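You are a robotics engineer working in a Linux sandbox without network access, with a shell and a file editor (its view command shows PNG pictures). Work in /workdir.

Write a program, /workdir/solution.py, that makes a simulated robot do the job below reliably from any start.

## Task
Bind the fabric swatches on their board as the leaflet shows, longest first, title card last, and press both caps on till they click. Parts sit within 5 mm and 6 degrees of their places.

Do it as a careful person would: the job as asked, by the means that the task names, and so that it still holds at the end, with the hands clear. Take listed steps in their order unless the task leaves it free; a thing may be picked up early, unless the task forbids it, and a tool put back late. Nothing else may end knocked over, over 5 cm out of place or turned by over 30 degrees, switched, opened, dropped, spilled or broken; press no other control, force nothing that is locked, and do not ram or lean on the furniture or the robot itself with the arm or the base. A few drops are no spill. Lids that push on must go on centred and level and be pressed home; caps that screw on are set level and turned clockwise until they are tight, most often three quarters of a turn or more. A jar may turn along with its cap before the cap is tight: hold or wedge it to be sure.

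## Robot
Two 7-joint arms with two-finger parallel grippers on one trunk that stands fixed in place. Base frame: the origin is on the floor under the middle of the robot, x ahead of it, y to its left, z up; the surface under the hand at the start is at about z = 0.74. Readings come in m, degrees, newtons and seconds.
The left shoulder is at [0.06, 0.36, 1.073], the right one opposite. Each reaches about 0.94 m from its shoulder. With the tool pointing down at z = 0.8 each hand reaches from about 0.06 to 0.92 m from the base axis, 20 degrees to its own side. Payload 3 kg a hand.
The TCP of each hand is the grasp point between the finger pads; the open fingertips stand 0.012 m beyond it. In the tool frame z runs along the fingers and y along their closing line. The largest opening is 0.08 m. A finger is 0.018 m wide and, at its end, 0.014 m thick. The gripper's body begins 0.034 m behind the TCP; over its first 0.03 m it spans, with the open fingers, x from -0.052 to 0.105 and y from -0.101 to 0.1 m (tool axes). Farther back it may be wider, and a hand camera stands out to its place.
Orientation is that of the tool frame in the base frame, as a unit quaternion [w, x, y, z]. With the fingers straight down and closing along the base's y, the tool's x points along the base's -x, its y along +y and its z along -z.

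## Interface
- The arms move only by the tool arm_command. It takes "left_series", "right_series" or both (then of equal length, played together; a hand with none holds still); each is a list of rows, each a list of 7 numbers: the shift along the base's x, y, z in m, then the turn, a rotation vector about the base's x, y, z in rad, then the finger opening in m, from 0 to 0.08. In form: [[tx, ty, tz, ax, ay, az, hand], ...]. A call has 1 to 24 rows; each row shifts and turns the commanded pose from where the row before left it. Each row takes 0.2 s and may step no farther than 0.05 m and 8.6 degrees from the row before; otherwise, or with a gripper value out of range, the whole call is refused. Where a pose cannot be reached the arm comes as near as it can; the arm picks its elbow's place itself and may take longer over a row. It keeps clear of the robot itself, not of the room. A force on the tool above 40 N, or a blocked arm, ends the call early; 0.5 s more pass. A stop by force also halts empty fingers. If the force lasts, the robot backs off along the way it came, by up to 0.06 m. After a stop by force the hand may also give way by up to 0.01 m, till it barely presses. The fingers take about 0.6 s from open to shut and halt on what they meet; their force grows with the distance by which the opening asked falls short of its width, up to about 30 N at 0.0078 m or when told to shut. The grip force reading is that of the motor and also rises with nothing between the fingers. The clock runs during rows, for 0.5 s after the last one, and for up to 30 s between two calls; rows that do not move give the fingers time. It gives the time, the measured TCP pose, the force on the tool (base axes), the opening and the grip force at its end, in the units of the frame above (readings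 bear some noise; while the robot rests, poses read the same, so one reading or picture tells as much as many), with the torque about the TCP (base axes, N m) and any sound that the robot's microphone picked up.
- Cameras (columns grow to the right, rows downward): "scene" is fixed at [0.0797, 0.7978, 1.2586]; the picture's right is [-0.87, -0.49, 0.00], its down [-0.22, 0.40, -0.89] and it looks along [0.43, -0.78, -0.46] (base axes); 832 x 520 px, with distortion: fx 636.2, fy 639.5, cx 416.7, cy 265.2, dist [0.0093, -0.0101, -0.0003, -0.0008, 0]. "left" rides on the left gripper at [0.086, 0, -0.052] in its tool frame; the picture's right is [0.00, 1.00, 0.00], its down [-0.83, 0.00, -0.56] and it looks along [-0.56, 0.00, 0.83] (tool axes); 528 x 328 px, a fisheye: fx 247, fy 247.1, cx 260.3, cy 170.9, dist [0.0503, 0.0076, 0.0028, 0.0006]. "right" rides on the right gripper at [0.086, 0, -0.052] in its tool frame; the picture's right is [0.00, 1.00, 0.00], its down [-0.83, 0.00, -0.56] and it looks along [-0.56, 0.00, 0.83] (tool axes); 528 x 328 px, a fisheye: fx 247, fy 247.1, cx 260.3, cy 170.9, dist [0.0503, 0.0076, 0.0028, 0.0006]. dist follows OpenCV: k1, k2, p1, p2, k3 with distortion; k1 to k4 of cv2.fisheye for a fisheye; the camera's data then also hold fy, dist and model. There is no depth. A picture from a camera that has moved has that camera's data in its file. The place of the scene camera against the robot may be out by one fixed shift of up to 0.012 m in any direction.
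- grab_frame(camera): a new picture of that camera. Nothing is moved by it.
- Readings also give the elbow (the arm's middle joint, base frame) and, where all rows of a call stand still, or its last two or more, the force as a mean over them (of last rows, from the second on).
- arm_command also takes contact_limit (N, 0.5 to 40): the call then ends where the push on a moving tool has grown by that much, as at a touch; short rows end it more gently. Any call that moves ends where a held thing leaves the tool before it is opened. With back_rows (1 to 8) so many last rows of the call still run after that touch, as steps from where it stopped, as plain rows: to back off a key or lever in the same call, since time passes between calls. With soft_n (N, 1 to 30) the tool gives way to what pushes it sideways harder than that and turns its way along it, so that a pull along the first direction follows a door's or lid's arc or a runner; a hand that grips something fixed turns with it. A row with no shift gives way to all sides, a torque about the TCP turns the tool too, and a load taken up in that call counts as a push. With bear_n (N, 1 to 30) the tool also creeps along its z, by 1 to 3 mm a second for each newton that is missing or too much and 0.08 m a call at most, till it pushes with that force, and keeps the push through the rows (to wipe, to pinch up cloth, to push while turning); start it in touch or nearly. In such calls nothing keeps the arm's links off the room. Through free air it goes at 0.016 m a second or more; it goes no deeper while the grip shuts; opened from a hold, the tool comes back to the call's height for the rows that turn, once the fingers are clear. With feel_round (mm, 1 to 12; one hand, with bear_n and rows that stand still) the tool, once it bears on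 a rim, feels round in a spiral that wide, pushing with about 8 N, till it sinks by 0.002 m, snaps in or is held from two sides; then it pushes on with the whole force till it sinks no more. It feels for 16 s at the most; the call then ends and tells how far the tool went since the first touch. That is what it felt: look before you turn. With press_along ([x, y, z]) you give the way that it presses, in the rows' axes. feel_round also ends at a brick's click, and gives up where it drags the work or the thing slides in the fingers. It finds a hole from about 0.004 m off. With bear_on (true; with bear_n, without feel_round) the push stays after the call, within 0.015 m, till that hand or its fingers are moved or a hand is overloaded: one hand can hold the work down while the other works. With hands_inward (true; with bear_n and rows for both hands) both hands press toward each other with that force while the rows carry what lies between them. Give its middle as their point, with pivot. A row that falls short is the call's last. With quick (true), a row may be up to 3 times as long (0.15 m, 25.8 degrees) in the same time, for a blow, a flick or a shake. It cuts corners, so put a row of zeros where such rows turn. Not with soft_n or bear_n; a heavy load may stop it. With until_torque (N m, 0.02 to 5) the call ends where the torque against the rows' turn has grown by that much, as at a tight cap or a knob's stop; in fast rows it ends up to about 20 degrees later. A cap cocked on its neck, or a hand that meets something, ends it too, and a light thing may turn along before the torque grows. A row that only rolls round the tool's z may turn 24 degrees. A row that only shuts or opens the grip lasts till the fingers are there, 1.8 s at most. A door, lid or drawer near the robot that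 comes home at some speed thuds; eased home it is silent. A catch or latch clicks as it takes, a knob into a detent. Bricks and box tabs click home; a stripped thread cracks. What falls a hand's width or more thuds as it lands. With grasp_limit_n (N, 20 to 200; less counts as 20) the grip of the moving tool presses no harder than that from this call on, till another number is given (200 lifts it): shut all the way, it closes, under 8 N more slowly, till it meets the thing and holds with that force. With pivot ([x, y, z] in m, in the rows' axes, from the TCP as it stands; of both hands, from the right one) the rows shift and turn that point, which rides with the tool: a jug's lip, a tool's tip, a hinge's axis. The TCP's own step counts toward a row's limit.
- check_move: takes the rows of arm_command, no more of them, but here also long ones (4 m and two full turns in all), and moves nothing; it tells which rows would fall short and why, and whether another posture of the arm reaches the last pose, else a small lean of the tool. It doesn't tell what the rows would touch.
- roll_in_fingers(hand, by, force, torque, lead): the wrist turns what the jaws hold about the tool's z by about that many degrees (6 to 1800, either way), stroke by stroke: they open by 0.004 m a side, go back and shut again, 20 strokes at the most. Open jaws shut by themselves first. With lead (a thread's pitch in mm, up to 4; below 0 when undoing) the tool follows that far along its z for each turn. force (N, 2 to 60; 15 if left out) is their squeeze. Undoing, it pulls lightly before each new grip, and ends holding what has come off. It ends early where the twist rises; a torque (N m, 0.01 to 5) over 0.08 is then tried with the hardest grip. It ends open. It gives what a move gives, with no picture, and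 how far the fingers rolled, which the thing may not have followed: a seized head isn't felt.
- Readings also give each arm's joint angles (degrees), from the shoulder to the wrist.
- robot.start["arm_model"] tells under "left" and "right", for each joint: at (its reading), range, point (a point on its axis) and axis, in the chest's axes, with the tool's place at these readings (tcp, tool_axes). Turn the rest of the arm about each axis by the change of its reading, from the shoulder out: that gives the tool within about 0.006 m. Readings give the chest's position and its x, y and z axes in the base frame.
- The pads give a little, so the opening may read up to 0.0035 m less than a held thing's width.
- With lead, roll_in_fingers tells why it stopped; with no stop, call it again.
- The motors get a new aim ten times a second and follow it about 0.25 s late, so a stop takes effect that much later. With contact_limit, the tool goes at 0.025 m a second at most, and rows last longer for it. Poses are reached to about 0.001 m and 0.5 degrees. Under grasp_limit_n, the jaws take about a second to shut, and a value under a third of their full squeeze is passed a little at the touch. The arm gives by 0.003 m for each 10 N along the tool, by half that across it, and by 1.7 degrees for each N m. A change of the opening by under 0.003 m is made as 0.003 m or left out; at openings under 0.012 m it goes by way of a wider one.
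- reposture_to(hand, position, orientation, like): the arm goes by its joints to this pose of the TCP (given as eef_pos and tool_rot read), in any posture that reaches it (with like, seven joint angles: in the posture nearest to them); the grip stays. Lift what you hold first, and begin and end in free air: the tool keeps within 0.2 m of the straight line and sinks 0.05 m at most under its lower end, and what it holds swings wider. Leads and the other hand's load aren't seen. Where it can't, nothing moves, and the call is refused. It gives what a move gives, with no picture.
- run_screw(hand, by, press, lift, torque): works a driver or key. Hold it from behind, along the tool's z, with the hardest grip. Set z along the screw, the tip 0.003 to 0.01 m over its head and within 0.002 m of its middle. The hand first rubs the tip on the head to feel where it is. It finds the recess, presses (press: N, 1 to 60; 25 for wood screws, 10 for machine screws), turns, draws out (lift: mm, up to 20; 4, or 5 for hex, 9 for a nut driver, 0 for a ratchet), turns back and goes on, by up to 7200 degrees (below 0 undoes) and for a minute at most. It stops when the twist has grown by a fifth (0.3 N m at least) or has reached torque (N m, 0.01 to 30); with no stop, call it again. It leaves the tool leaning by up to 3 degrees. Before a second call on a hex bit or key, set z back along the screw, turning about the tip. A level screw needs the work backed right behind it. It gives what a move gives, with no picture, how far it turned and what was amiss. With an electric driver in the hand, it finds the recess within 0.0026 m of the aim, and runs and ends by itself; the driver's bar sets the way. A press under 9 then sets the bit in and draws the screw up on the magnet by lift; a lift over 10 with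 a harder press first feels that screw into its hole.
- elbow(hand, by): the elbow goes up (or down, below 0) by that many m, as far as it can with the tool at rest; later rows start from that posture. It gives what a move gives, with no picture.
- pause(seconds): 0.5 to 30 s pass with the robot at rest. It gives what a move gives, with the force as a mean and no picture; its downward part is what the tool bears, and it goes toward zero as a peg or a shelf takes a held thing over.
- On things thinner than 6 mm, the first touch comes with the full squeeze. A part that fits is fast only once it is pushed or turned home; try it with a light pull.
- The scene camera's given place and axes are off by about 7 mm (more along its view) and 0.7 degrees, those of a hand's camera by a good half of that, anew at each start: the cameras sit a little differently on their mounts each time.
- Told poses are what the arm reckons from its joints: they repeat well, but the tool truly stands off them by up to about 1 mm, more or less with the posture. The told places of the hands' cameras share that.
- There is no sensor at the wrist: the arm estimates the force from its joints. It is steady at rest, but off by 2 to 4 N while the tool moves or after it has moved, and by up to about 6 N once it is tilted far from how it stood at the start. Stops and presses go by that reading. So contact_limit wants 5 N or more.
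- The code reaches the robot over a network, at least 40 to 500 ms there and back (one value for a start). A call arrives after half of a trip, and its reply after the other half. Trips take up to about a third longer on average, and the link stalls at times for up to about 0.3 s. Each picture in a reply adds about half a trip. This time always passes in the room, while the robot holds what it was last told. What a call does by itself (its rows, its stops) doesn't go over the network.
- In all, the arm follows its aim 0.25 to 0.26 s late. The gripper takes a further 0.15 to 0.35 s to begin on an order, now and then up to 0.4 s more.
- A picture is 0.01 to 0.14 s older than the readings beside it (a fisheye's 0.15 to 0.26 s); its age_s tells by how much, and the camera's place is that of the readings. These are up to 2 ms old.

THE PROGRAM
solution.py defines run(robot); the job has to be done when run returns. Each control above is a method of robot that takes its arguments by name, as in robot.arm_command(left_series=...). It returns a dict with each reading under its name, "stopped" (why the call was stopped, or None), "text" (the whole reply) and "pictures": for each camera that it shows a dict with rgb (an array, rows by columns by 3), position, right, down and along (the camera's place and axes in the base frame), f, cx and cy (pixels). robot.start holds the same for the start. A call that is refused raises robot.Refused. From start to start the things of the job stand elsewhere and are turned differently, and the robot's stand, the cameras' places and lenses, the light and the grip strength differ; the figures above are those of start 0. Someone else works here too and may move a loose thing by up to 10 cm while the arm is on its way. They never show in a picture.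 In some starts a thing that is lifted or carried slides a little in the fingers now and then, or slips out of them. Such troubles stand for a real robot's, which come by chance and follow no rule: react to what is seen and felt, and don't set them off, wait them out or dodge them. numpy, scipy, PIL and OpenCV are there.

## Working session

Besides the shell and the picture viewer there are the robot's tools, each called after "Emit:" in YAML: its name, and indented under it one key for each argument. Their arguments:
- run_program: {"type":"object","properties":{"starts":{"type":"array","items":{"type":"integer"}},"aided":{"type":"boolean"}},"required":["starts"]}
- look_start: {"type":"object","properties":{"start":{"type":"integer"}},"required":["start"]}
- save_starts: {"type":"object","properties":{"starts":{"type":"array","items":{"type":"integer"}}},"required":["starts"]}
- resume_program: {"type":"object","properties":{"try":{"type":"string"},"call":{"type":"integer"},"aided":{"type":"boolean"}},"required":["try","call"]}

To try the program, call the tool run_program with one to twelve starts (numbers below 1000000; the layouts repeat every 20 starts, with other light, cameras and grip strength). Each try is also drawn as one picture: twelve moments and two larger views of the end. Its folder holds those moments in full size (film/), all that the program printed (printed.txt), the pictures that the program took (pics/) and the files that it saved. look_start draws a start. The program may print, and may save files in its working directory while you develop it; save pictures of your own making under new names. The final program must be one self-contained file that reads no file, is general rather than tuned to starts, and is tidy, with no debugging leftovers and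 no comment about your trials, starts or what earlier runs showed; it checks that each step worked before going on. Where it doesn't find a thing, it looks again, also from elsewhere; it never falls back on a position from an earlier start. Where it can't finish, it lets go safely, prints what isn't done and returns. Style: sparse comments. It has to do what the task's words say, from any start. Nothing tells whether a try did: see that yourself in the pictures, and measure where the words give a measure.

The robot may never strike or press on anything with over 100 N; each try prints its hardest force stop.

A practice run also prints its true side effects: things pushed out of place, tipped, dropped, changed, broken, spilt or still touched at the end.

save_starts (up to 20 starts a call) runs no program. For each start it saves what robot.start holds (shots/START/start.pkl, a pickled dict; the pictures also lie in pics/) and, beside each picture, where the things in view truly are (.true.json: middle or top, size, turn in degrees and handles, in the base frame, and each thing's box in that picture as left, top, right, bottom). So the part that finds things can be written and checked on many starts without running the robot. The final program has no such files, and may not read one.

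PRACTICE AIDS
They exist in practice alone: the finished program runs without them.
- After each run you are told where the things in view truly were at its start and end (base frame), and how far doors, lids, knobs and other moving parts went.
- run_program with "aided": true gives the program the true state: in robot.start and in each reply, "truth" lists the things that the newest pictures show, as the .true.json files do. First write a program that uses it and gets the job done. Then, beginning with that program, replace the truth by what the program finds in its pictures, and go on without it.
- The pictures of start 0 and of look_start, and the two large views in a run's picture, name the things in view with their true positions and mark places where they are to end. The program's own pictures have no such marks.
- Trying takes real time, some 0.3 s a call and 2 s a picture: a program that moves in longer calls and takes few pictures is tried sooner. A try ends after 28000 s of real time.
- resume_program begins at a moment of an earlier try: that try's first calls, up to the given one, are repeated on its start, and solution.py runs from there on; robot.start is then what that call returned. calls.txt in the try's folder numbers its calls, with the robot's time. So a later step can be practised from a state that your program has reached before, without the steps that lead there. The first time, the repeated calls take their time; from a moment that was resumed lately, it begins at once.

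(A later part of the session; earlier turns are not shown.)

Emit:
run_program:
  starts: [40,41,42,43,44,45,46,47,48,49]
  aided: true

```text
start 40: the program ran to its end; ended at 507 s after 308 calls; force stops 0; side effects: none; picture: runs/024_start40/film.png
truly, at the start (base frame, m): swatch board middle [0.464, -0.126, 0.771], turned 93.0 degrees; fabric swatch middle [0.673, -0.176, 0.753], turned -84.0 degrees; fabric swatch middle [0.514, 0.301, 0.753], turned -72.0 degrees; fabric swatch middle [0.568, 0.135, 0.753], turned -72.0 degrees; fabric swatch middle [0.691, -0.35, 0.753], turned -84.0 degrees; fabric swatch middle [0.487, 0.383, 0.753], turned -72.0 degrees; fabric swatch middle [0.664, -0.09, 0.753], turned -84.0 degrees; fabric swatch middle [0.541, 0.218, 0.753], turned -72.0 degrees; title card middle [0.682, -0.263, 0.753], turned -84.0 degrees; brass cap middle [0.696, 0.055, 0.748], turned -76.0 degrees; brass cap middle [0.69, 0.005, 0.748], turned -61.0 degrees; card rest middle [0.677, -0.22, 0.745], turned -84.0 degrees; card rest middle [0.528, 0.259, 0.745], turned -72.0 degrees; swatch leaflet middle [0.869, 0.093, 0.873], turned -91.0 degrees
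truly, at the end (base frame, m): swatch board middle [0.462, -0.127, 0.771], turned 92.0 degrees; fabric swatch middle [0.466, -0.127, 0.754], turned 92.0 degrees; fabric swatch middle [0.458, -0.128, 0.759], turned 92.0 degrees; fabric swatch middle [0.451, -0.128, 0.764], turned 92.0 degrees; fabric swatch middle [0.443, -0.128, 0.769], turned 92.0 degrees; fabric swatch middle [0.436, -0.129, 0.774], turned 91.0 degrees; fabric swatch middle [0.428, -0.128, 0.779], turned 93.0 degrees; fabric swatch middle [0.421, -0.128, 0.784], turned 93.0 degrees; title card middle [0.413, -0.129, 0.789], turned 93.0 degrees; brass cap middle [0.394, -0.114, 0.8], turned -142.0 degrees; brass cap middle [0.395, -0.146, 0.8], turned -89.0 degrees; card rest middle [0.528, 0.259, 0.745], turned -72.0 degrees; card rest middle [0.677, -0.22, 0.745], turned -84.0 degrees; mitten pack middle [0.59, -0.78, 0.748], turned -4.0 degrees; folded bib middle [0.45, -0.78, 0.748], turned 3.0 degrees
Done: all cards are bound and both caps are on.

start 41: the program ran to its end; ended at 552 s after 296 calls; force stops 0; side effects: none; picture: runs/024_start41/film.png
truly, at the start (base frame, m): swatch board middle [0.678, 0.0, 0.771], turned -90.0 degrees; fabric swatch middle [0.58, -0.214, 0.753], turned -79.0 degrees; fabric swatch middle [0.591, 0.302, 0.753], turned -102.0 degrees; fabric swatch middle [0.554, 0.132, 0.753], turned -102.0 degrees; fabric swatch middle [0.614, -0.384, 0.753], turned -79.0 degrees; fabric swatch middle [0.609, 0.387, 0.753], turned -102.0 degrees; fabric swatch middle [0.563, -0.128, 0.753], turned -79.0 degrees; fabric swatch middle [0.572, 0.217, 0.753], turned -102.0 degrees; title card middle [0.597, -0.299, 0.753], turned -79.0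 degrees; brass cap middle [0.514, -0.043, 0.748], turned -96.0 degrees; brass cap middle [0.537, -0.001, 0.748], turned -144.0 degrees; card rest middle [0.589, -0.256, 0.745], turned -79.0 degrees; card rest middle [0.582, 0.26, 0.745], turned -102.0 degrees
truly, at the end (base frame, m): swatch board middle [0.678, -0.001, 0.771], turned -90.0 degrees; fabric swatch middle [0.675, 0.0, 0.754], turned -90.0 degrees; fabric swatch middle [0.682, 0.0, 0.759], turned -90.0 degrees; fabric swatch middle [0.689, 0.0, 0.764], turned -90.0 degrees; fabric swatch middle [0.697, 0.0, 0.769], turned -90.0 degrees; fabric swatch middle [0.704, 0.0, 0.774], turned -90.0 degrees; fabric swatch middle [0.712, -0.001, 0.779], turned -90.0 degrees; fabric swatch middle [0.719, 0.0, 0.784], turned -91.0 degrees; title card middle [0.726, 0.0, 0.789], turned -91.0 degrees; brass cap middle [0.745, -0.017, 0.8], turned -148.0 degrees; brass cap middle [0.745, 0.015, 0.8], turned -120.0 degrees; card rest middle [0.582, 0.26, 0.745], turned -102.0 degrees; card rest middle [0.589, -0.256, 0.745], turned -79.0 degrees; mitten pack middle [0.64, -0.78, 0.748], turned -4.0 degrees; folded bib middle [0.5, -0.78, 0.748], turned 3.0 degrees
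Done: all cards are bound and both caps are on.

start 42: the program ran to its end; ended at 504 s after 324 calls; force stops 0; side effects: none; picture: runs/024_start42/film.png
truly, at the start (base frame, m): swatch board middle [0.631, 0.067, 0.771], turned -88.0 degrees; fabric swatch middle [0.658, -0.126, 0.753], turned -90.0 degrees; fabric swatch middle [0.535, 0.415, 0.753], turned -101.0 degrees; fabric swatch middle [0.502, 0.245, 0.753], turned -101.0 degrees; fabric swatch middle [0.657, -0.3, 0.753], turned -90.0 degrees; fabric swatch middle [0.552, 0.501, 0.753], turned -101.0 degrees; fabric swatch middle [0.659, -0.039, 0.753], turned -90.0 degrees; fabric swatch middle [0.519, 0.33, 0.753], turned -101.0 degrees; title card middle [0.658, -0.213, 0.753], turned -90.0 degrees; brass cap middle [0.502, 0.096, 0.748], turned -57.0 degrees; brass cap middle [0.471, -0.175, 0.748], turned -2.0 degrees; card rest middle [0.658, -0.17, 0.745], turned -90.0 degrees; swatch leaflet middle [0.905, 0.212, 0.873], turned -87.0 degrees; card rest middle [0.527, 0.373, 0.745], turned -101.0 degrees
truly, at the end (base frame, m): swatch board middle [0.63, 0.066, 0.771], turned -88.0 degrees; fabric swatch middle [0.627, 0.067, 0.754], turned -88.0 degrees; fabric swatch middle [0.634, 0.066, 0.759], turned -88.0 degrees; fabric swatch middle [0.642, 0.067, 0.764], turned -88.0 degrees; fabric swatch middle [0.649, 0.067, 0.769], turned -88.0 degrees; fabric swatch middle [0.656, 0.067, 0.774], turned -88.0 degrees; fabric swatch middle [0.664, 0.068, 0.779], turned -88.0 degrees; fabric swatch middle [0.671, 0.068, 0.784], turned -89.0 degrees; title card middle [0.679, 0.068, 0.789], turned -88.0 degrees; brass cap middle [0.697, 0.085, 0.8], turned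 -32.0 degrees; brass cap middle [0.698, 0.053, 0.8], turned 69.0 degrees; card rest middle [0.527, 0.373, 0.745], turned -101.0 degrees; mitten pack middle [0.59, -0.68, 0.748], turned -4.0 degrees; folded bib middle [0.45, -0.68, 0.748], turned 3.0 degrees; card rest middle [0.658, -0.17, 0.745], turned -90.0 degrees; teal mailer left inner wall middle [0.488, -0.786, 0.741], turned to 0.0 degrees (shut 90.0, open 0.0)
truly, parts that move: teal mailer left inner wall turns from 90 (shut) to 0 (open) degrees: 0 at the start, 0 to 0 on the way, 0 at the end
Done: all cards are bound and both caps are on.

start 43: the program ran to its end; ended at 526 s after 308 calls; force stops 0; side effects: none; picture: runs/024_start43/film.png
truly, at the start (base frame, m): swatch board middle [0.624, -0.007, 0.771], turned -76.0 degrees; fabric swatch middle [0.636, -0.214, 0.753], turned -89.0 degrees; fabric swatch middle [0.605, 0.275, 0.753], turned -96.0 degrees; fabric swatch middle [0.586, 0.102, 0.753], turned -96.0 degrees; fabric swatch middle [0.64, -0.388, 0.753], turned -89.0 degrees; fabric swatch middle [0.614, 0.362, 0.753], turned -96.0 degrees; fabric swatch middle [0.634, -0.127, 0.753], turned -89.0 degrees; fabric swatch middle [0.595, 0.189, 0.753], turned -96.0 degrees; title card middle [0.638, -0.301, 0.753], turned -89.0 degrees; brass cap middle [0.436, 0.235, 0.748], turned -121.0 degrees; brass cap middle [0.494, -0.28, 0.748], turned 31.0 degrees; card rest middle [0.637, -0.258, 0.745], turned -89.0 degrees; card rest middle [0.6, 0.232, 0.745], turned -96.0 degrees; swatch leaflet middle [0.861, -0.111, 0.873], turned -96.0 degrees
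truly, at the end (base frame, m): swatch board middle [0.625, -0.008, 0.771], turned -77.0 degrees; fabric swatch middle [0.622, -0.008, 0.754], turned -77.0 degrees; fabric swatch middle [0.629, -0.007, 0.759], turned -77.0 degrees; fabric swatch middle [0.636, -0.005, 0.764], turned -77.0 degrees; fabric swatch middle [0.643, -0.003, 0.769], turned -77.0 degrees; fabric swatch middle [0.651, -0.002, 0.774], turned -77.0 degrees; fabric swatch middle [0.658, 0.001, 0.779], turned -77.0 degrees; fabric swatch middle [0.665, 0.002, 0.784], turned -77.0 degrees; title card middle [0.673, 0.003, 0.789], turned -76.0 degrees; brass cap middle [0.687, 0.023, 0.8], turned 121.0 degrees; brass cap middle [0.694, -0.008, 0.8], turned 33.0 degrees; card rest middle [0.637, -0.258, 0.745], turned -89.0 degrees; card rest middle [0.6, 0.232, 0.745], turned -96.0 degrees; mitten pack middle [0.59, -0.78, 0.748], turned -4.0 degrees; folded bib middle [0.45, -0.78, 0.748], turned 3.0 degrees; swatch leaflet middle [0.861, -0.111, 0.873], turned -96.0 degrees
Done: all cards are bound and both caps are on.

start 44: the program ran to its end; ended at 403 s after 266 calls; force stops 0; side effects: none; picture: runs/024_start44/film.png
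truly, at the start (base frame, m): swatch board middle [0.615, 0.049, 0.771], turned -87.0 degrees; fabric swatch middle [0.721, -0.126, 0.753], turned -91.0 degrees; fabric swatch middle [0.705, 0.37, 0.753], turned -84.0 degrees; fabric swatch middle [0.721, 0.197, 0.753], turned -84.0 degrees; fabric swatch middle [0.72, -0.3, 0.753], turned -91.0 degrees; fabric swatch middle [0.696, 0.457, 0.753], turned -84.0 degrees; fabric swatch middle [0.722, -0.039, 0.753], turned -91.0 degrees; fabric swatch middle [0.713, 0.284, 0.753], turned -84.0 degrees; title card middle [0.72, -0.213, 0.753], turned -91.0 degrees; brass cap middle [0.528, -0.079, 0.748], turned 5.0 degrees; brass cap middle [0.476, -0.036, 0.748], turned -89.0 degrees; card rest middle [0.709, 0.327, 0.745], turned -84.0 degrees; card rest middle [0.721, -0.17, 0.745], turned -91.0 degrees
truly, at the end (base frame, m): swatch board middle [0.618, 0.049, 0.771], turned -87.0 degrees; fabric swatch middle [0.614, 0.049, 0.754], turned -86.0 degrees; fabric swatch middle [0.622, 0.049, 0.759], turned -86.0 degrees; fabric swatch middle [0.629, 0.05, 0.764], turned -86.0 degrees; fabric swatch middle [0.637, 0.05, 0.769], turned -87.0 degrees; fabric swatch middle [0.644, 0.051, 0.774], turned -87.0 degrees; fabric swatch middle [0.651, 0.052, 0.779], turned -86.0 degrees; fabric swatch middle [0.659, 0.052, 0.784], turned -87.0 degrees; title card middle [0.667, 0.052, 0.789], turned -86.0 degrees; brass cap middle [0.684, 0.069, 0.8], turned 31.0 degrees; brass cap middle [0.686, 0.037, 0.8], turned -60.0 degrees; card rest middle [0.709, 0.327, 0.745], turned -84.0 degrees; folded bib middle [0.55, -0.68, 0.748], turned 3.0 degrees; mitten pack middle [0.69, -0.68, 0.748], turned -4.0 degrees; card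 rest middle [0.721, -0.17, 0.745], turned -91.0 degrees; teal mailer left inner wall middle [0.588, -0.786, 0.741], turned to 0.0 degrees (shut 90.0, open 0.0)
truly, parts that move: teal mailer left inner wall turns from 90 (shut) to 0 (open) degrees: 0 at the start, 0 to 0 on the way, 0 at the end
Done: all cards are bound and both caps are on.

start 45: the program ran to its end; ended at 471 s after 305 calls; force stops 0; side effects: none; picture: runs/024_start45/film.png
truly, at the start (base frame, m): swatch board middle [0.657, 0.012, 0.771], turned -91.0 degrees; fabric swatch middle [0.657, -0.194, 0.753], turned -85.0 degrees; fabric swatch middle [0.699, 0.298, 0.753], turned -91.0 degrees; fabric swatch middle [0.694, 0.124, 0.753], turned -91.0 degrees; fabric swatch middle [0.674, -0.367, 0.753], turned -85.0 degrees; fabric swatch middle [0.701, 0.385, 0.753], turned -91.0 degrees; fabric swatch middle [0.649, -0.108, 0.753], turned -85.0 degrees; fabric swatch middle [0.697, 0.211, 0.753], turned -91.0 degrees; title card middle [0.665, -0.281, 0.753], turned -85.0 degrees; brass cap middle [0.562, 0.249, 0.748], turned -3.0 degrees; brass cap middle [0.504, -0.073, 0.748], turned -156.0 degrees; card rest middle [0.661, -0.237, 0.745], turned -85.0 degrees; card rest middle [0.698, 0.255, 0.745], turned -91.0 degrees
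truly, at the end (base frame, m): swatch board middle [0.657, 0.011, 0.771], turned -91.0 degrees; fabric swatch middle [0.653, 0.012, 0.754], turned -91.0 degrees; fabric swatch middle [0.661, 0.011, 0.759], turned -91.0 degrees; fabric swatch middle [0.669, 0.011, 0.764], turned -91.0 degrees; fabric swatch middle [0.676, 0.011, 0.769], turned -91.0 degrees; fabric swatch middle [0.684, 0.011, 0.774], turned -91.0 degrees; fabric swatch middle [0.691, 0.011, 0.779], turned -91.0 degrees; fabric swatch middle [0.698, 0.01, 0.784], turned -91.0 degrees; title card middle [0.706, 0.01, 0.789], turned -91.0 degrees; brass cap middle [0.724, -0.006, 0.8], turned -71.0 degrees; brass cap middle [0.725, 0.026, 0.8], turned -127.0 degrees; card rest middle [0.661, -0.237, 0.745], turned -85.0 degrees; card rest middle [0.698, 0.255, 0.745], turned -91.0 degrees; mitten pack middle [0.64, -0.78, 0.748], turned -4.0 degrees; folded bib middle [0.5, -0.78, 0.748], turned 3.0 degrees
Done: all cards are bound and both caps are on.

start 46: the program ran to its end; ended at 464 s after 295 calls; force stops 0; side effects: none; picture: runs/024_start46/film.png
truly, at the start (base frame, m): swatch board middle [0.598, 0.021, 0.771], turned -82.0 degrees; fabric swatch middle [0.601, -0.223, 0.753], turned -81.0 degrees; fabric swatch middle [0.645, 0.295, 0.753], turned -93.0 degrees; fabric swatch middle [0.636, 0.121, 0.753], turned -93.0 degrees; fabric swatch middle [0.629, -0.395, 0.753], turned -81.0 degrees; fabric swatch middle [0.65, 0.382, 0.753], turned -93.0 degrees; fabric swatch middle [0.587, -0.137, 0.753], turned -81.0 degrees; fabric swatch middle [0.641, 0.208, 0.753], turned -93.0 degrees; title card middle [0.615, -0.309, 0.753], turned -81.0 degrees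; brass cap middle [0.475, -0.059, 0.748], turned -105.0 degrees; brass cap middle [0.46, 0.12, 0.748], turned -145.0 degrees; card rest middle [0.608, -0.266, 0.745], turned -81.0 degrees; swatch leaflet middle [0.843, 0.098, 0.873], turned -89.0 degrees; card rest middle [0.643, 0.252, 0.745], turned -93.0 degrees
truly, at the end (base frame, m): swatch board middle [0.599, 0.021, 0.771], turned -81.0 degrees; fabric swatch middle [0.596, 0.021, 0.754], turned -82.0 degrees; fabric swatch middle [0.603, 0.022, 0.759], turned -81.0 degrees; fabric swatch middle [0.61, 0.023, 0.764], turned -81.0 degrees; fabric swatch middle [0.618, 0.024, 0.769], turned -82.0 degrees; fabric swatch middle [0.625, 0.025, 0.774], turned -82.0 degrees; fabric swatch middle [0.633, 0.026, 0.779], turned -82.0 degrees; fabric swatch middle [0.639, 0.027, 0.784], turned -82.0 degrees; title card middle [0.647, 0.028, 0.789], turned -82.0 degrees; brass cap middle [0.663, 0.047, 0.8], turned -128.0 degrees; brass cap middle [0.668, 0.015, 0.8], turned -142.0 degrees; card rest middle [0.608, -0.266, 0.745], turned -81.0 degrees; card rest middle [0.643, 0.252, 0.745], turned -93.0 degrees; mitten pack middle [0.59, -0.78, 0.748], turned -4.0 degrees; folded bib middle [0.45, -0.78, 0.748], turned 3.0 degrees; swatch leaflet middle [0.843, 0.098, 0.873], turned -89.0 degrees
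Done: all cards are bound and both caps are on.

start 47: the program ran to its end; ended at 1353 s after 640 calls; force stops 2, the hardest at 40 N; side effects: none; picture: runs/024_start47/film.png
truly, at the start (base frame, m): swatch board middle [0.625, 0.07, 0.771], turned -93.0 degrees; fabric swatch middle [0.656, -0.175, 0.753], turned -80.0 degrees; fabric swatch middle [0.644, 0.35, 0.753], turned -103.0 degrees; fabric swatch middle [0.603, 0.181, 0.753], turned -103.0 degrees; fabric swatch middle [0.686, -0.346, 0.753], turned -80.0 degrees; fabric swatch middle [0.664, 0.435, 0.753], turned -103.0 degrees; fabric swatch middle [0.641, -0.089, 0.753], turned -80.0 degrees; fabric swatch middle [0.624, 0.265, 0.753], turned -103.0 degrees; title card middle [0.671, -0.261, 0.753], turned -80.0 degrees; brass cap middle [0.42, -0.003, 0.748], turned -173.0 degrees; brass cap middle [0.611, 0.001, 0.748], turned 154.0 degrees; card rest middle [0.634, 0.308, 0.745], turned -103.0 degrees; card rest middle [0.663, -0.218, 0.745], turned -80.0 degrees; swatch leaflet middle [0.88, 0.083, 0.873], turned -96.0 degrees
truly, at the end (base frame, m): swatch board middle [0.625, 0.07, 0.771], turned -93.0 degrees; fabric swatch middle [0.622, 0.07, 0.754], turned -93.0 degrees; fabric swatch middle [0.63, 0.07, 0.759], turned -93.0 degrees; fabric swatch middle [0.637, 0.07, 0.764], turned -93.0 degrees; fabric swatch middle [0.645, 0.069, 0.769], turned -93.0 degrees; fabric swatch middle [0.652, 0.069, 0.774], turned -93.0 degrees; fabric swatch middle [0.66, 0.068, 0.779], turned -93.0 degrees; fabric swatch middle [0.667, 0.067, 0.784], turned -93.0 degrees; title card middle [0.674, 0.067, 0.789], turned -93.0 degrees; brass cap middle [0.692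, 0.05, 0.8], turned -151.0 degrees; brass cap middle [0.694, 0.082, 0.8], turned -175.0 degrees; card rest middle [0.634, 0.308, 0.745], turned -103.0 degrees; card rest middle [0.662, -0.208, 0.745], turned -81.0 degrees; mitten pack middle [0.59, -0.73, 0.748], turned -4.0 degrees; folded bib middle [0.45, -0.73, 0.748], turned 3.0 degrees; teal mailer left inner wall middle [0.488, -0.836, 0.741], turned to 0.0 degrees (shut 90.0, open 0.0)
truly, parts that move: teal mailer left inner wall turns from 90 (shut) to 0 (open) degrees: 0 at the start, 0 to 0 on the way, 0 at the end
Done: all cards are bound and both caps are on.

start 48: the program ran to its end; ended at 490 s after 364 calls; force stops 0; side effects: none; picture: runs/024_start48/film.png
truly, at the start (base frame, m): swatch board middle [0.676, 0.111, 0.771], turned -97.0 degrees; fabric swatch middle [0.634, -0.122, 0.753], turned -84.0 degrees; fabric swatch middle [0.714, 0.429, 0.753], turned -74.0 degrees; fabric swatch middle [0.763, 0.262, 0.753], turned -74.0 degrees; fabric swatch middle [0.654, -0.295, 0.753], turned -84.0 degrees; fabric swatch middle [0.69, 0.512, 0.753], turned -74.0 degrees; fabric swatch middle [0.625, -0.036, 0.753], turned -84.0 degrees; fabric swatch middle [0.739, 0.345, 0.753], turned -74.0 degrees; title card middle [0.644, -0.208, 0.753], turned -84.0 degrees; brass cap middle [0.515, 0.123, 0.748], turned 83.0 degrees; brass cap middle [0.794, -0.124, 0.748], turned -140.0 degrees; card rest middle [0.639, -0.165, 0.745], turned -84.0 degrees; card rest middle [0.727, 0.387, 0.745], turned -74.0 degrees
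truly, at the end (base frame, m): swatch board middle [0.677, 0.112, 0.771], turned -96.0 degrees; fabric swatch middle [0.674, 0.112, 0.754], turned -96.0 degrees; fabric swatch middle [0.681, 0.113, 0.759], turned -96.0 degrees; fabric swatch middle [0.688, 0.111, 0.764], turned -96.0 degrees; fabric swatch middle [0.696, 0.11, 0.769], turned -96.0 degrees; fabric swatch middle [0.703, 0.109, 0.774], turned -95.0 degrees; fabric swatch middle [0.711, 0.109, 0.779], turned -96.0 degrees; fabric swatch middle [0.718, 0.108, 0.784], turned -96.0 degrees; title card middle [0.726, 0.106, 0.789], turned -96.0 degrees; brass cap middle [0.746, 0.121, 0.8], turned 128.0 degrees; brass cap middle [0.742, 0.089, 0.8], turned -87.0 degrees; card rest middle [0.727, 0.387, 0.745], turned -74.0 degrees; mitten pack middle [0.64, -0.68, 0.748], turned -4.0 degrees; folded bib middle [0.5, -0.68, 0.748], turned 3.0 degrees; card rest middle [0.639, -0.165, 0.745], turned -84.0 degrees; teal mailer left inner wall middle [0.538, -0.786, 0.741], turned to 0.0 degrees (shut 90.0, open 0.0)
truly, parts that move: teal mailer left inner wall turns from 90 (shut) to 0 (open) degrees: 0 at the start, 0 to 0 on the way, 0 at the end; teal mailer left wall top turns from 90 (shut) to 0 (open) degrees: 0 at the start, 0 to 0 on the way, 0 at the end
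Done: all cards are bound and both caps are on.

start 49: the program ran to its end; ended at 462 s after 272 calls; force stops 0; side effects: none; picture: runs/024_start49/film.png
truly, at the start (base frame, m): swatch board middle [0.718, 0.018, 0.771], turned -91.0 degrees; fabric swatch middle [0.671, -0.168, 0.753], turned -89.0 degrees; fabric swatch middle [0.673, 0.326, 0.753], turned -74.0 degrees; fabric swatch middle [0.722, 0.159, 0.753], turned -74.0 degrees; fabric swatch middle [0.672, -0.342, 0.753], turned -89.0 degrees; fabric swatch middle [0.648, 0.41, 0.753], turned -74.0 degrees; fabric swatch middle [0.67, -0.081, 0.753], turned -89.0 degrees; fabric swatch middle [0.697, 0.243, 0.753], turned -74.0 degrees; title card middle [0.672, -0.255, 0.753], turned -89.0 degrees; brass cap middle [0.812, -0.086, 0.748], turned 92.0 degrees; brass cap middle [0.542, -0.152, 0.748], turned 167.0 degrees; card rest middle [0.685, 0.285, 0.745], turned -74.0 degrees; card rest middle [0.671, -0.211, 0.745], turned -89.0 degrees
truly, at the end (base frame, m): swatch board middle [0.721, 0.02, 0.771], turned -90.0 degrees; fabric swatch middle [0.718, 0.021, 0.754], turned -91.0 degrees; fabric swatch middle [0.725, 0.02, 0.759], turned -90.0 degrees; fabric swatch middle [0.732, 0.02, 0.764], turned -90.0 degrees; fabric swatch middle [0.74, 0.02, 0.769], turned -90.0 degrees; fabric swatch middle [0.748, 0.02, 0.774], turned -90.0 degrees; fabric swatch middle [0.755, 0.019, 0.779], turned -90.0 degrees; fabric swatch middle [0.763, 0.02, 0.784], turned -90.0 degrees; title card middle [0.77, 0.02, 0.789], turned -90.0 degrees; brass cap middle [0.788, 0.036, 0.8], turned 170.0 degrees; brass cap middle [0.788, 0.004, 0.8], turned -116.0 degrees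; card rest middle [0.685, 0.285, 0.745], turned -74.0 degrees; card rest middle [0.671, -0.211, 0.745], turned -89.0 degrees; folded bib middle [0.55, -0.78, 0.748], turned 3.0 degrees; mitten pack middle [0.69, -0.78, 0.748], turned -4.0 degrees
Done: all cards are bound and both caps are on.
```

```bash
cd /workdir; python dev/rep.py 024 | cut -c1-200; grep -v '^  ' runs/024_start47/log.txt | grep -v REGARD | cut -c1-200 | sed -n '1,140p'
```

```text
024_start40 Done: all cards are bound and both caps are on. touch7=1 str=1 exF=1
     END cards ok caps [(0.8, 0), (0.8, 0)] board moved 2
024_start41 Done: all cards are bound and both caps are on. slip=1 homeF=1 seekC=1 capmiss=1 str=1
     END cards ok caps [(0.8, 0), (0.8, 0)] board moved 1
024_start42 Done: all cards are bound and both caps are on. capmiss=2
     END cards ok caps [(0.8, 0), (0.8, 0)] board moved 1
024_start43 Done: all cards are bound and both caps are on. capmiss=2
     END cards ok caps [(0.8, 0), (0.8, 0)] board moved 1
024_start44 Done: all cards are bound and both caps are on. 
     END cards ok caps [(0.8, 0), (0.8, 0)] board moved 3
024_start45 Done: all cards are bound and both caps are on. capmiss=2 capF=1
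     END cards ok caps [(0.8, 0), (0.8, 0)] board moved 1
024_start46 Done: all cards are bound and both caps are on. touch7=1 capF=1
     END cards ok caps [(0.8, 0), (0.8, 0)] board moved 1
024_start47 Done: all cards are bound and both caps are on. slip=2 homeF=18 seekC=18 shove=13 pickF=5 str=1 40N=2 touch9=4 capmiss=5 setF=1 put=1
     END [('card rest', np.float64(0.01), -1.0)] caps [(0.8, 0), (0.8, 0)] board moved 0
024_start48 Done: all cards are bound and both caps are on. capmiss=7 setF=1 put=1
     END cards ok caps [(0.8, 0), (0.8, 0)] board moved 1
024_start49 Done: all cards are bound and both caps are on. 
     END cards ok caps [(0.8, 0), (0.8, 0)] board moved 4
CALIBRATE ('left', True, [0.04, -0.19, -0.17], [-2.2, -2.1, -2.0])
CALIBRATE ('right', True, [-0.32, 0.26, 0.37], [-1.9, 2.5, 3.4])
PLAN_CARD 0 right pos [-35.0, -0.0, 2.0] lean 12.0 roll 0.0 yaw -0.0 op 0.072 at [725.8, -164.1, 756.0] yaw 10 pitch 0 roll 0 sup 0.00 | err [-0.2, -1.0, 0.5] true tilt 0
PICK_CARD True
THREAD_CARD 
NOTE_CARD_HOME True
PLAN_CARD 1 left pos [-35.0, 0.0, 2.0] lean 12.0 roll 0.0 yaw 0.0 op 0.072 at [706.8, 335.1, 756.0] yaw -13 pitch 0 roll 0 sup 0.00 | err [1.0, -0.2, 0.5] true tilt 0
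PICK_CARD True
THREAD_CARD 
NOTE_CARD_HOME True
PLAN_CARD 2 left pos [-35.0, -0.0, 2.0] lean 12.0 roll 0.0 yaw 0.0 op 0.072 at [659.0, 167.3, 756.0] yaw -13 pitch 0 roll 0 sup 0.00 | err [1.5, -0.7, 0.5] true tilt 0
PICK_CARD True
THREAD_CARD 
NOTE_CARD_HOME True
PLAN_CARD 3 right pos [-29.0, 0.0, 2.0] lean 20.0 roll 0.0 yaw -0.0 op 0.072 at [733.4, -340.1, 756.0] yaw 10 pitch 0 roll 0 sup 0.00 | err [-0.4, -2.3, 0.5] true tilt 0
PICK_CARD True
THREAD_CARD 
NOTE_CARD_HOME False
SEEK_CARD at [742.4, -183.3, 754.5] yaw 12 pitch -1 roll 9 sup 1.00 | err [-0.2, -2.1, 1.0] true tilt 11
PLAN_CARD 3 right pos [-42.1, 0.8, 7.3] lean 20.0 roll -0.0 yaw 0.0 op 0.063 at [742.4, -183.3, 754.5] yaw 12 pitch -1 roll 9 sup 1.00 | err [-0.2, -2.1, 1.0] true tilt 11
PICK_CARD True
THREAD_CARD 
NOTE_CARD_HOME False
SEEK_CARD at [701.1, -31.8, 751.5] yaw 10 pitch -2 roll -13 sup 0.92 | err [0.4, -2.5, 0.7] true tilt 15
PLAN_CARD 3 None at [701.1, -31.8, 751.5] yaw 10 pitch -2 roll -13 sup 0.92 | err [0.4, -2.5, 0.7] true tilt 15
SHOVE [ 0.6974 -0.0045  0.7515]
NOTE_CARD_HOME False
SEEK_CARD at [698.7, -22.3, 749.4] yaw 10 pitch -2 roll -9 sup 1.00 | err [0.9, -1.8, 0.7] true tilt 11
PLAN_CARD 3 None at [698.7, -22.3, 749.4] yaw 10 pitch -2 roll -9 sup 1.00 | err [0.9, -1.8, 0.7] true tilt 11
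SHOVE [ 0.6954 -0.0025  0.7494]
NOTE_CARD_HOME False
SEEK_CARD at [699.1, -17.1, 745.0] yaw 11 pitch 0 roll 0 sup 0.89 | err [0.5, -3.2, -4.5] true tilt 9
PLAN_CARD 3 None at [699.1, -17.1, 745.0] yaw 11 pitch 0 roll 0 sup 0.89 | err [0.5, -3.2, -4.5] true tilt 9
SHOVE [0.6953 0.0018 0.745 ]
NOTE_CARD_HOME False
SEEK_CARD at [697.6, -8.9, 747.5] yaw 10 pitch -2 roll -5 sup 0.98 | err [0.8, -1.3, 1.1] true tilt 6
PLAN_CARD 3 None at [697.6, -8.9, 747.5] yaw 10 pitch -2 roll -5 sup 0.98 | err [0.8, -1.3, 1.1] true tilt 6
SHOVE [ 0.6788 -0.0123  0.7475]
NOTE_CARD_HOME False
SEEK_CARD at [685.8, -10.6, 747.3] yaw 9 pitch -3 roll -3 sup 1.00 | err [-0.1, -1.7, 2.5] true tilt 6
PLAN_CARD 3 None at [685.8, -10.6, 747.3] yaw 9 pitch -3 roll -3 sup 1.00 | err [-0.1, -1.7, 2.5] true tilt 6
SHOVE [0.6634 0.0056 0.7473]
NOTE_CARD_HOME False
SEEK_CARD at [678.3, -4.6, 745.0] yaw 9 pitch 0 roll 0 sup 0.98 | err [0.5, -1.5, 0.5] true tilt 0
PLAN_CARD 3 None at [678.3, -4.6, 745.0] yaw 9 pitch 0 roll 0 sup 0.98 | err [0.5, -1.5, 0.5] true tilt 0
SHOVE [ 7.054e-01 -5.000e-04  7.450e-01]
NOTE_CARD_HOME False
SEEK_CARD at [698.1, -3.3, 745.0] yaw 8 pitch 0 roll 0 sup 1.00 | err [1.2, -2.4, 0.5] true tilt 0
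PLAN_CARD 3 None at [698.1, -3.3, 745.0] yaw 8 pitch 0 roll 0 sup 1.00 | err [1.2, -2.4, 0.5] true tilt 0
SHOVE [ 0.5702 -0.0219  0.745 ]
NOTE_CARD_HOME False
SEEK_CARD at [621.1, -12.4, 745.0] yaw 8 pitch 0 roll 0 sup 0.98 | err [0.1, -2.1, 0.5] true tilt 0
PLAN_CARD 3 right pos [-68.0, 0.0, 11.1] lean 34.0 roll 0.0 yaw -0.0 op 0.072 at [621.1, -12.4, 745.0] yaw 8 pitch 0 roll 0 sup 0.98 | err [0.1, -2.1, 0.5] true tilt 0
PICK_CARD True
THREAD_CARD 
NOTE_CARD_HOME True
PLAN_CARD 4 left pos [-35.0, 0.0, 2.7] lean 4.0 roll 0.0 yaw -0.0 op 0.072 at [704.9, 425.1, 756.0] yaw -13 pitch 0 roll 0 sup 0.00 | err [1.1, -0.4, 0.5] true tilt 0
PICK_CARD True
THREAD_CARD 
NOTE_CARD_HOME True
PLAN_CARD 5 right pos [-49.3, -0.2, 4.3] lean 12.0 roll 0.0 yaw 0.0 op 0.072 at [659.5, -68.7, 752.5] yaw 7 pitch -6 roll -4 sup 0.80 | err [1.3, -2.2, 1.7] true tilt 19
PICK_CARD False
PLAN_CARD 5 None at [656.8, -67.8, 748.6] yaw 9 pitch 2 roll -13 sup 0.90 | err [-1.1, -2.3, -7.3] true tilt 19
SHOVE [ 0.5896 -0.017   0.7486]
STRAIGHTEN right
NOTE_CARD_HOME False
SEEK_CARD at [656.7, -64.7, 752.1] yaw 10 pitch -1 roll -16 sup 0.98 | err [0.7, -2.0, -0.5] true tilt 18
PLAN_CARD 5 None at [656.7, -64.7, 752.1] yaw 10 pitch -1 roll -16 sup 0.98 | err [0.7, -2.0, -0.5] true tilt 18
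SHOVE [0.6453 0.0023 0.7521]
NOTE_CARD_HOME False
SEEK_CARD at [653.2, -44.8, 745.0] yaw 10 pitch 0 roll 0 sup 0.95 | err [1.3, -2.7, -2.5] true tilt 4
PLAN_CARD 5 None at [653.2, -44.8, 745.0] yaw 10 pitch 0 roll 0 sup 0.95 | err [1.3, -2.7, -2.5] true tilt 4
SHOVE [ 0.6476 -0.0043  0.745 ]
NOTE_CARD_HOME False
SEEK_CARD at [651.8, -30.0, 745.0] yaw 9 pitch 0 roll 0 sup 1.00 | err [0.7, -2.4, 0.5] true tilt 0
PLAN_CARD 5 None at [651.8, -30.0, 745.0] yaw 9 pitch 0 roll 0 sup 1.00 | err [0.7, -2.4, 0.5] true tilt 0
SHOVE [ 0.6504 -0.0135  0.745 ]
NOTE_CARD_HOME False
SEEK_CARD at [654.1, -21.0, 745.0] yaw 9 pitch 0 roll 0 sup 1.00 | err [1.0, -2.2, 0.5] true tilt 0
PLAN_CARD 5 left pos [-68.0, 0.0, 10.9] lean 27.0 roll 0.0 yaw 0.0 op 0.067 at [654.1, -21.0, 745.0] yaw 9 pitch 0 roll 0 sup 1.00 | err [1.0, -2.2, 0.5] true tilt 0
NOTE_CARD_HOME False
SEEK_CARD at [654.0, -21.0, 745.0] yaw 9 pitch 0 roll 0 sup 1.00 | err [0.9, -2.2, 0.5] true tilt 0
PICK_CARD False
PLAN_CARD 5 left pos [0.0, 0.0, 9.8] lean 12.0 roll 0.0 yaw -0.0 op 0.063 at [654.0, -21.0, 745.0] yaw 9 pitch 0 roll 0 sup 1.00 | err [0.9, -2.2, 0.5] true tilt 0
NOTE_CARD_HOME False
SEEK_CARD at [654.1, -21.0, 745.0] yaw 9 pitch 0 roll 0 sup 1.00 | err [1.0, -2.3, 0.5] true tilt 0
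PICK_CARD False
PLAN_CARD 5 left pos [-68.0, 0.0, 10.9] lean 27.0 roll 0.0 yaw -0.0 op 0.067 at [654.1, -21.0, 745.0] yaw 9 pitch 0 roll 0 sup 1.00 | err [1.0, -2.3, 0.5] true tilt 0
NOTE_CARD_HOME False
SEEK_CARD at [654.0, -20.9, 745.0] yaw 9 pitch 0 roll 0 sup 1.00 | err [0.9, -2.2, 0.5] true tilt 0
PICK_CARD False
PLAN_CARD 5 right pos [-68.0, 0.0, 10.9] lean 27.0 roll 0.0 yaw 0.0 op 0.063 at [654.0, -20.9, 745.0] yaw 9 pitch 0 roll 0 sup 1.00 | err [0.9, -2.2, 0.5] true tilt 0
NOTE_CARD_HOME False
SEEK_CARD at [654.1, -20.9, 745.0] yaw 9 pitch 0 roll 0 sup 1.00 | err [1.0, -2.1, 0.5] true tilt 0
PICK_CARD False
SHOVE [ 0.6508 -0.0015  0.745 ]
NOTE_CARD_HOME False
SEEK_CARD at [653.1, -11.0, 745.0] yaw 9 pitch 0 roll 0 sup 1.00 | err [1.0, -2.0, 0.5] true tilt 0
PLAN_CARD 5 right pos [-68.0, 0.0, 11.1] lean 34.0 roll 0.0 yaw 0.0 op 0.067 at [653.1, -11.0, 745.0] yaw 9 pitch 0 roll 0 sup 1.00 | err [1.0, -2.0, 0.5] true tilt 0
PICK_CARD True
THREAD_CARD 
NOTE_CARD_HOME True
PLAN_CARD 6 left pos [-35.0, -0.0, 2.1] lean 4.0 roll 0.0 yaw 0.0 op 0.072 at [650.1, 259.0, 756.0] yaw -13 pitch 0 roll 0 sup 0.00 | err [0.8, -0.0, 0.5] true tilt 0
PICK_CARD True
THREAD_CARD 
NOTE_CARD_HOME True
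PLAN_CARD 7 right pos [-35.0, 0.0, 2.0] lean 12.0 roll 0.0 yaw -0.0 op 0.072 at [687.7, -250.1, 756.0] yaw 9 pitch 0 roll 0 sup 1.00 | err [0.5, -2.1, 0.5] true tilt 0
PICK_CARD True
THREAD_CARD 
NOTE_CARD_HOME True
EXAMINE_CAP at [605.3, 23.5, 747.8] dome -180/0 sup 0.80 | err [1.3, -0.5, -0.2] true tilt 0 yaw 166
PLAN_CAP None
SHOVE [0.6048 0.0071 0.7478]
EXAMINE_CAP at [607.4, 14.2, 747.8] dome -180/0 sup 0.86 | err [1.4, -0.8, -0.2] true tilt 0 yaw 165
PLAN_CAP left hd 70 lean 5 op 0.034 off [0.0, 0.0, 6.3]
PICK_CAP True
SET_CAP False
PUT_DOWN
EXAMINE_CAP at [581.3, -20.9, 748.5] dome -180/0 sup 0.84 | err [0.3, -1.9, 0.5] true tilt 0 yaw 140
PLAN_CAP right hd 0 lean 5 op 0.034 off [0.0, 0.0, 6.3]
PICK_CAP True
PRESS_CAP True
SET_CAP True
EXAMINE_CAP at [420.9, -5.3, 748.0] dome -180/0 sup 0.84 | err [0.9, -2.3, -0.0] true tilt 0 yaw -173
PLAN_CAP right hd 10 lean 5 op 0.034 off [0.0, 0.0, 6.3]
PICK_CAP True
PRESS_CAP True
SET_CAP True
```

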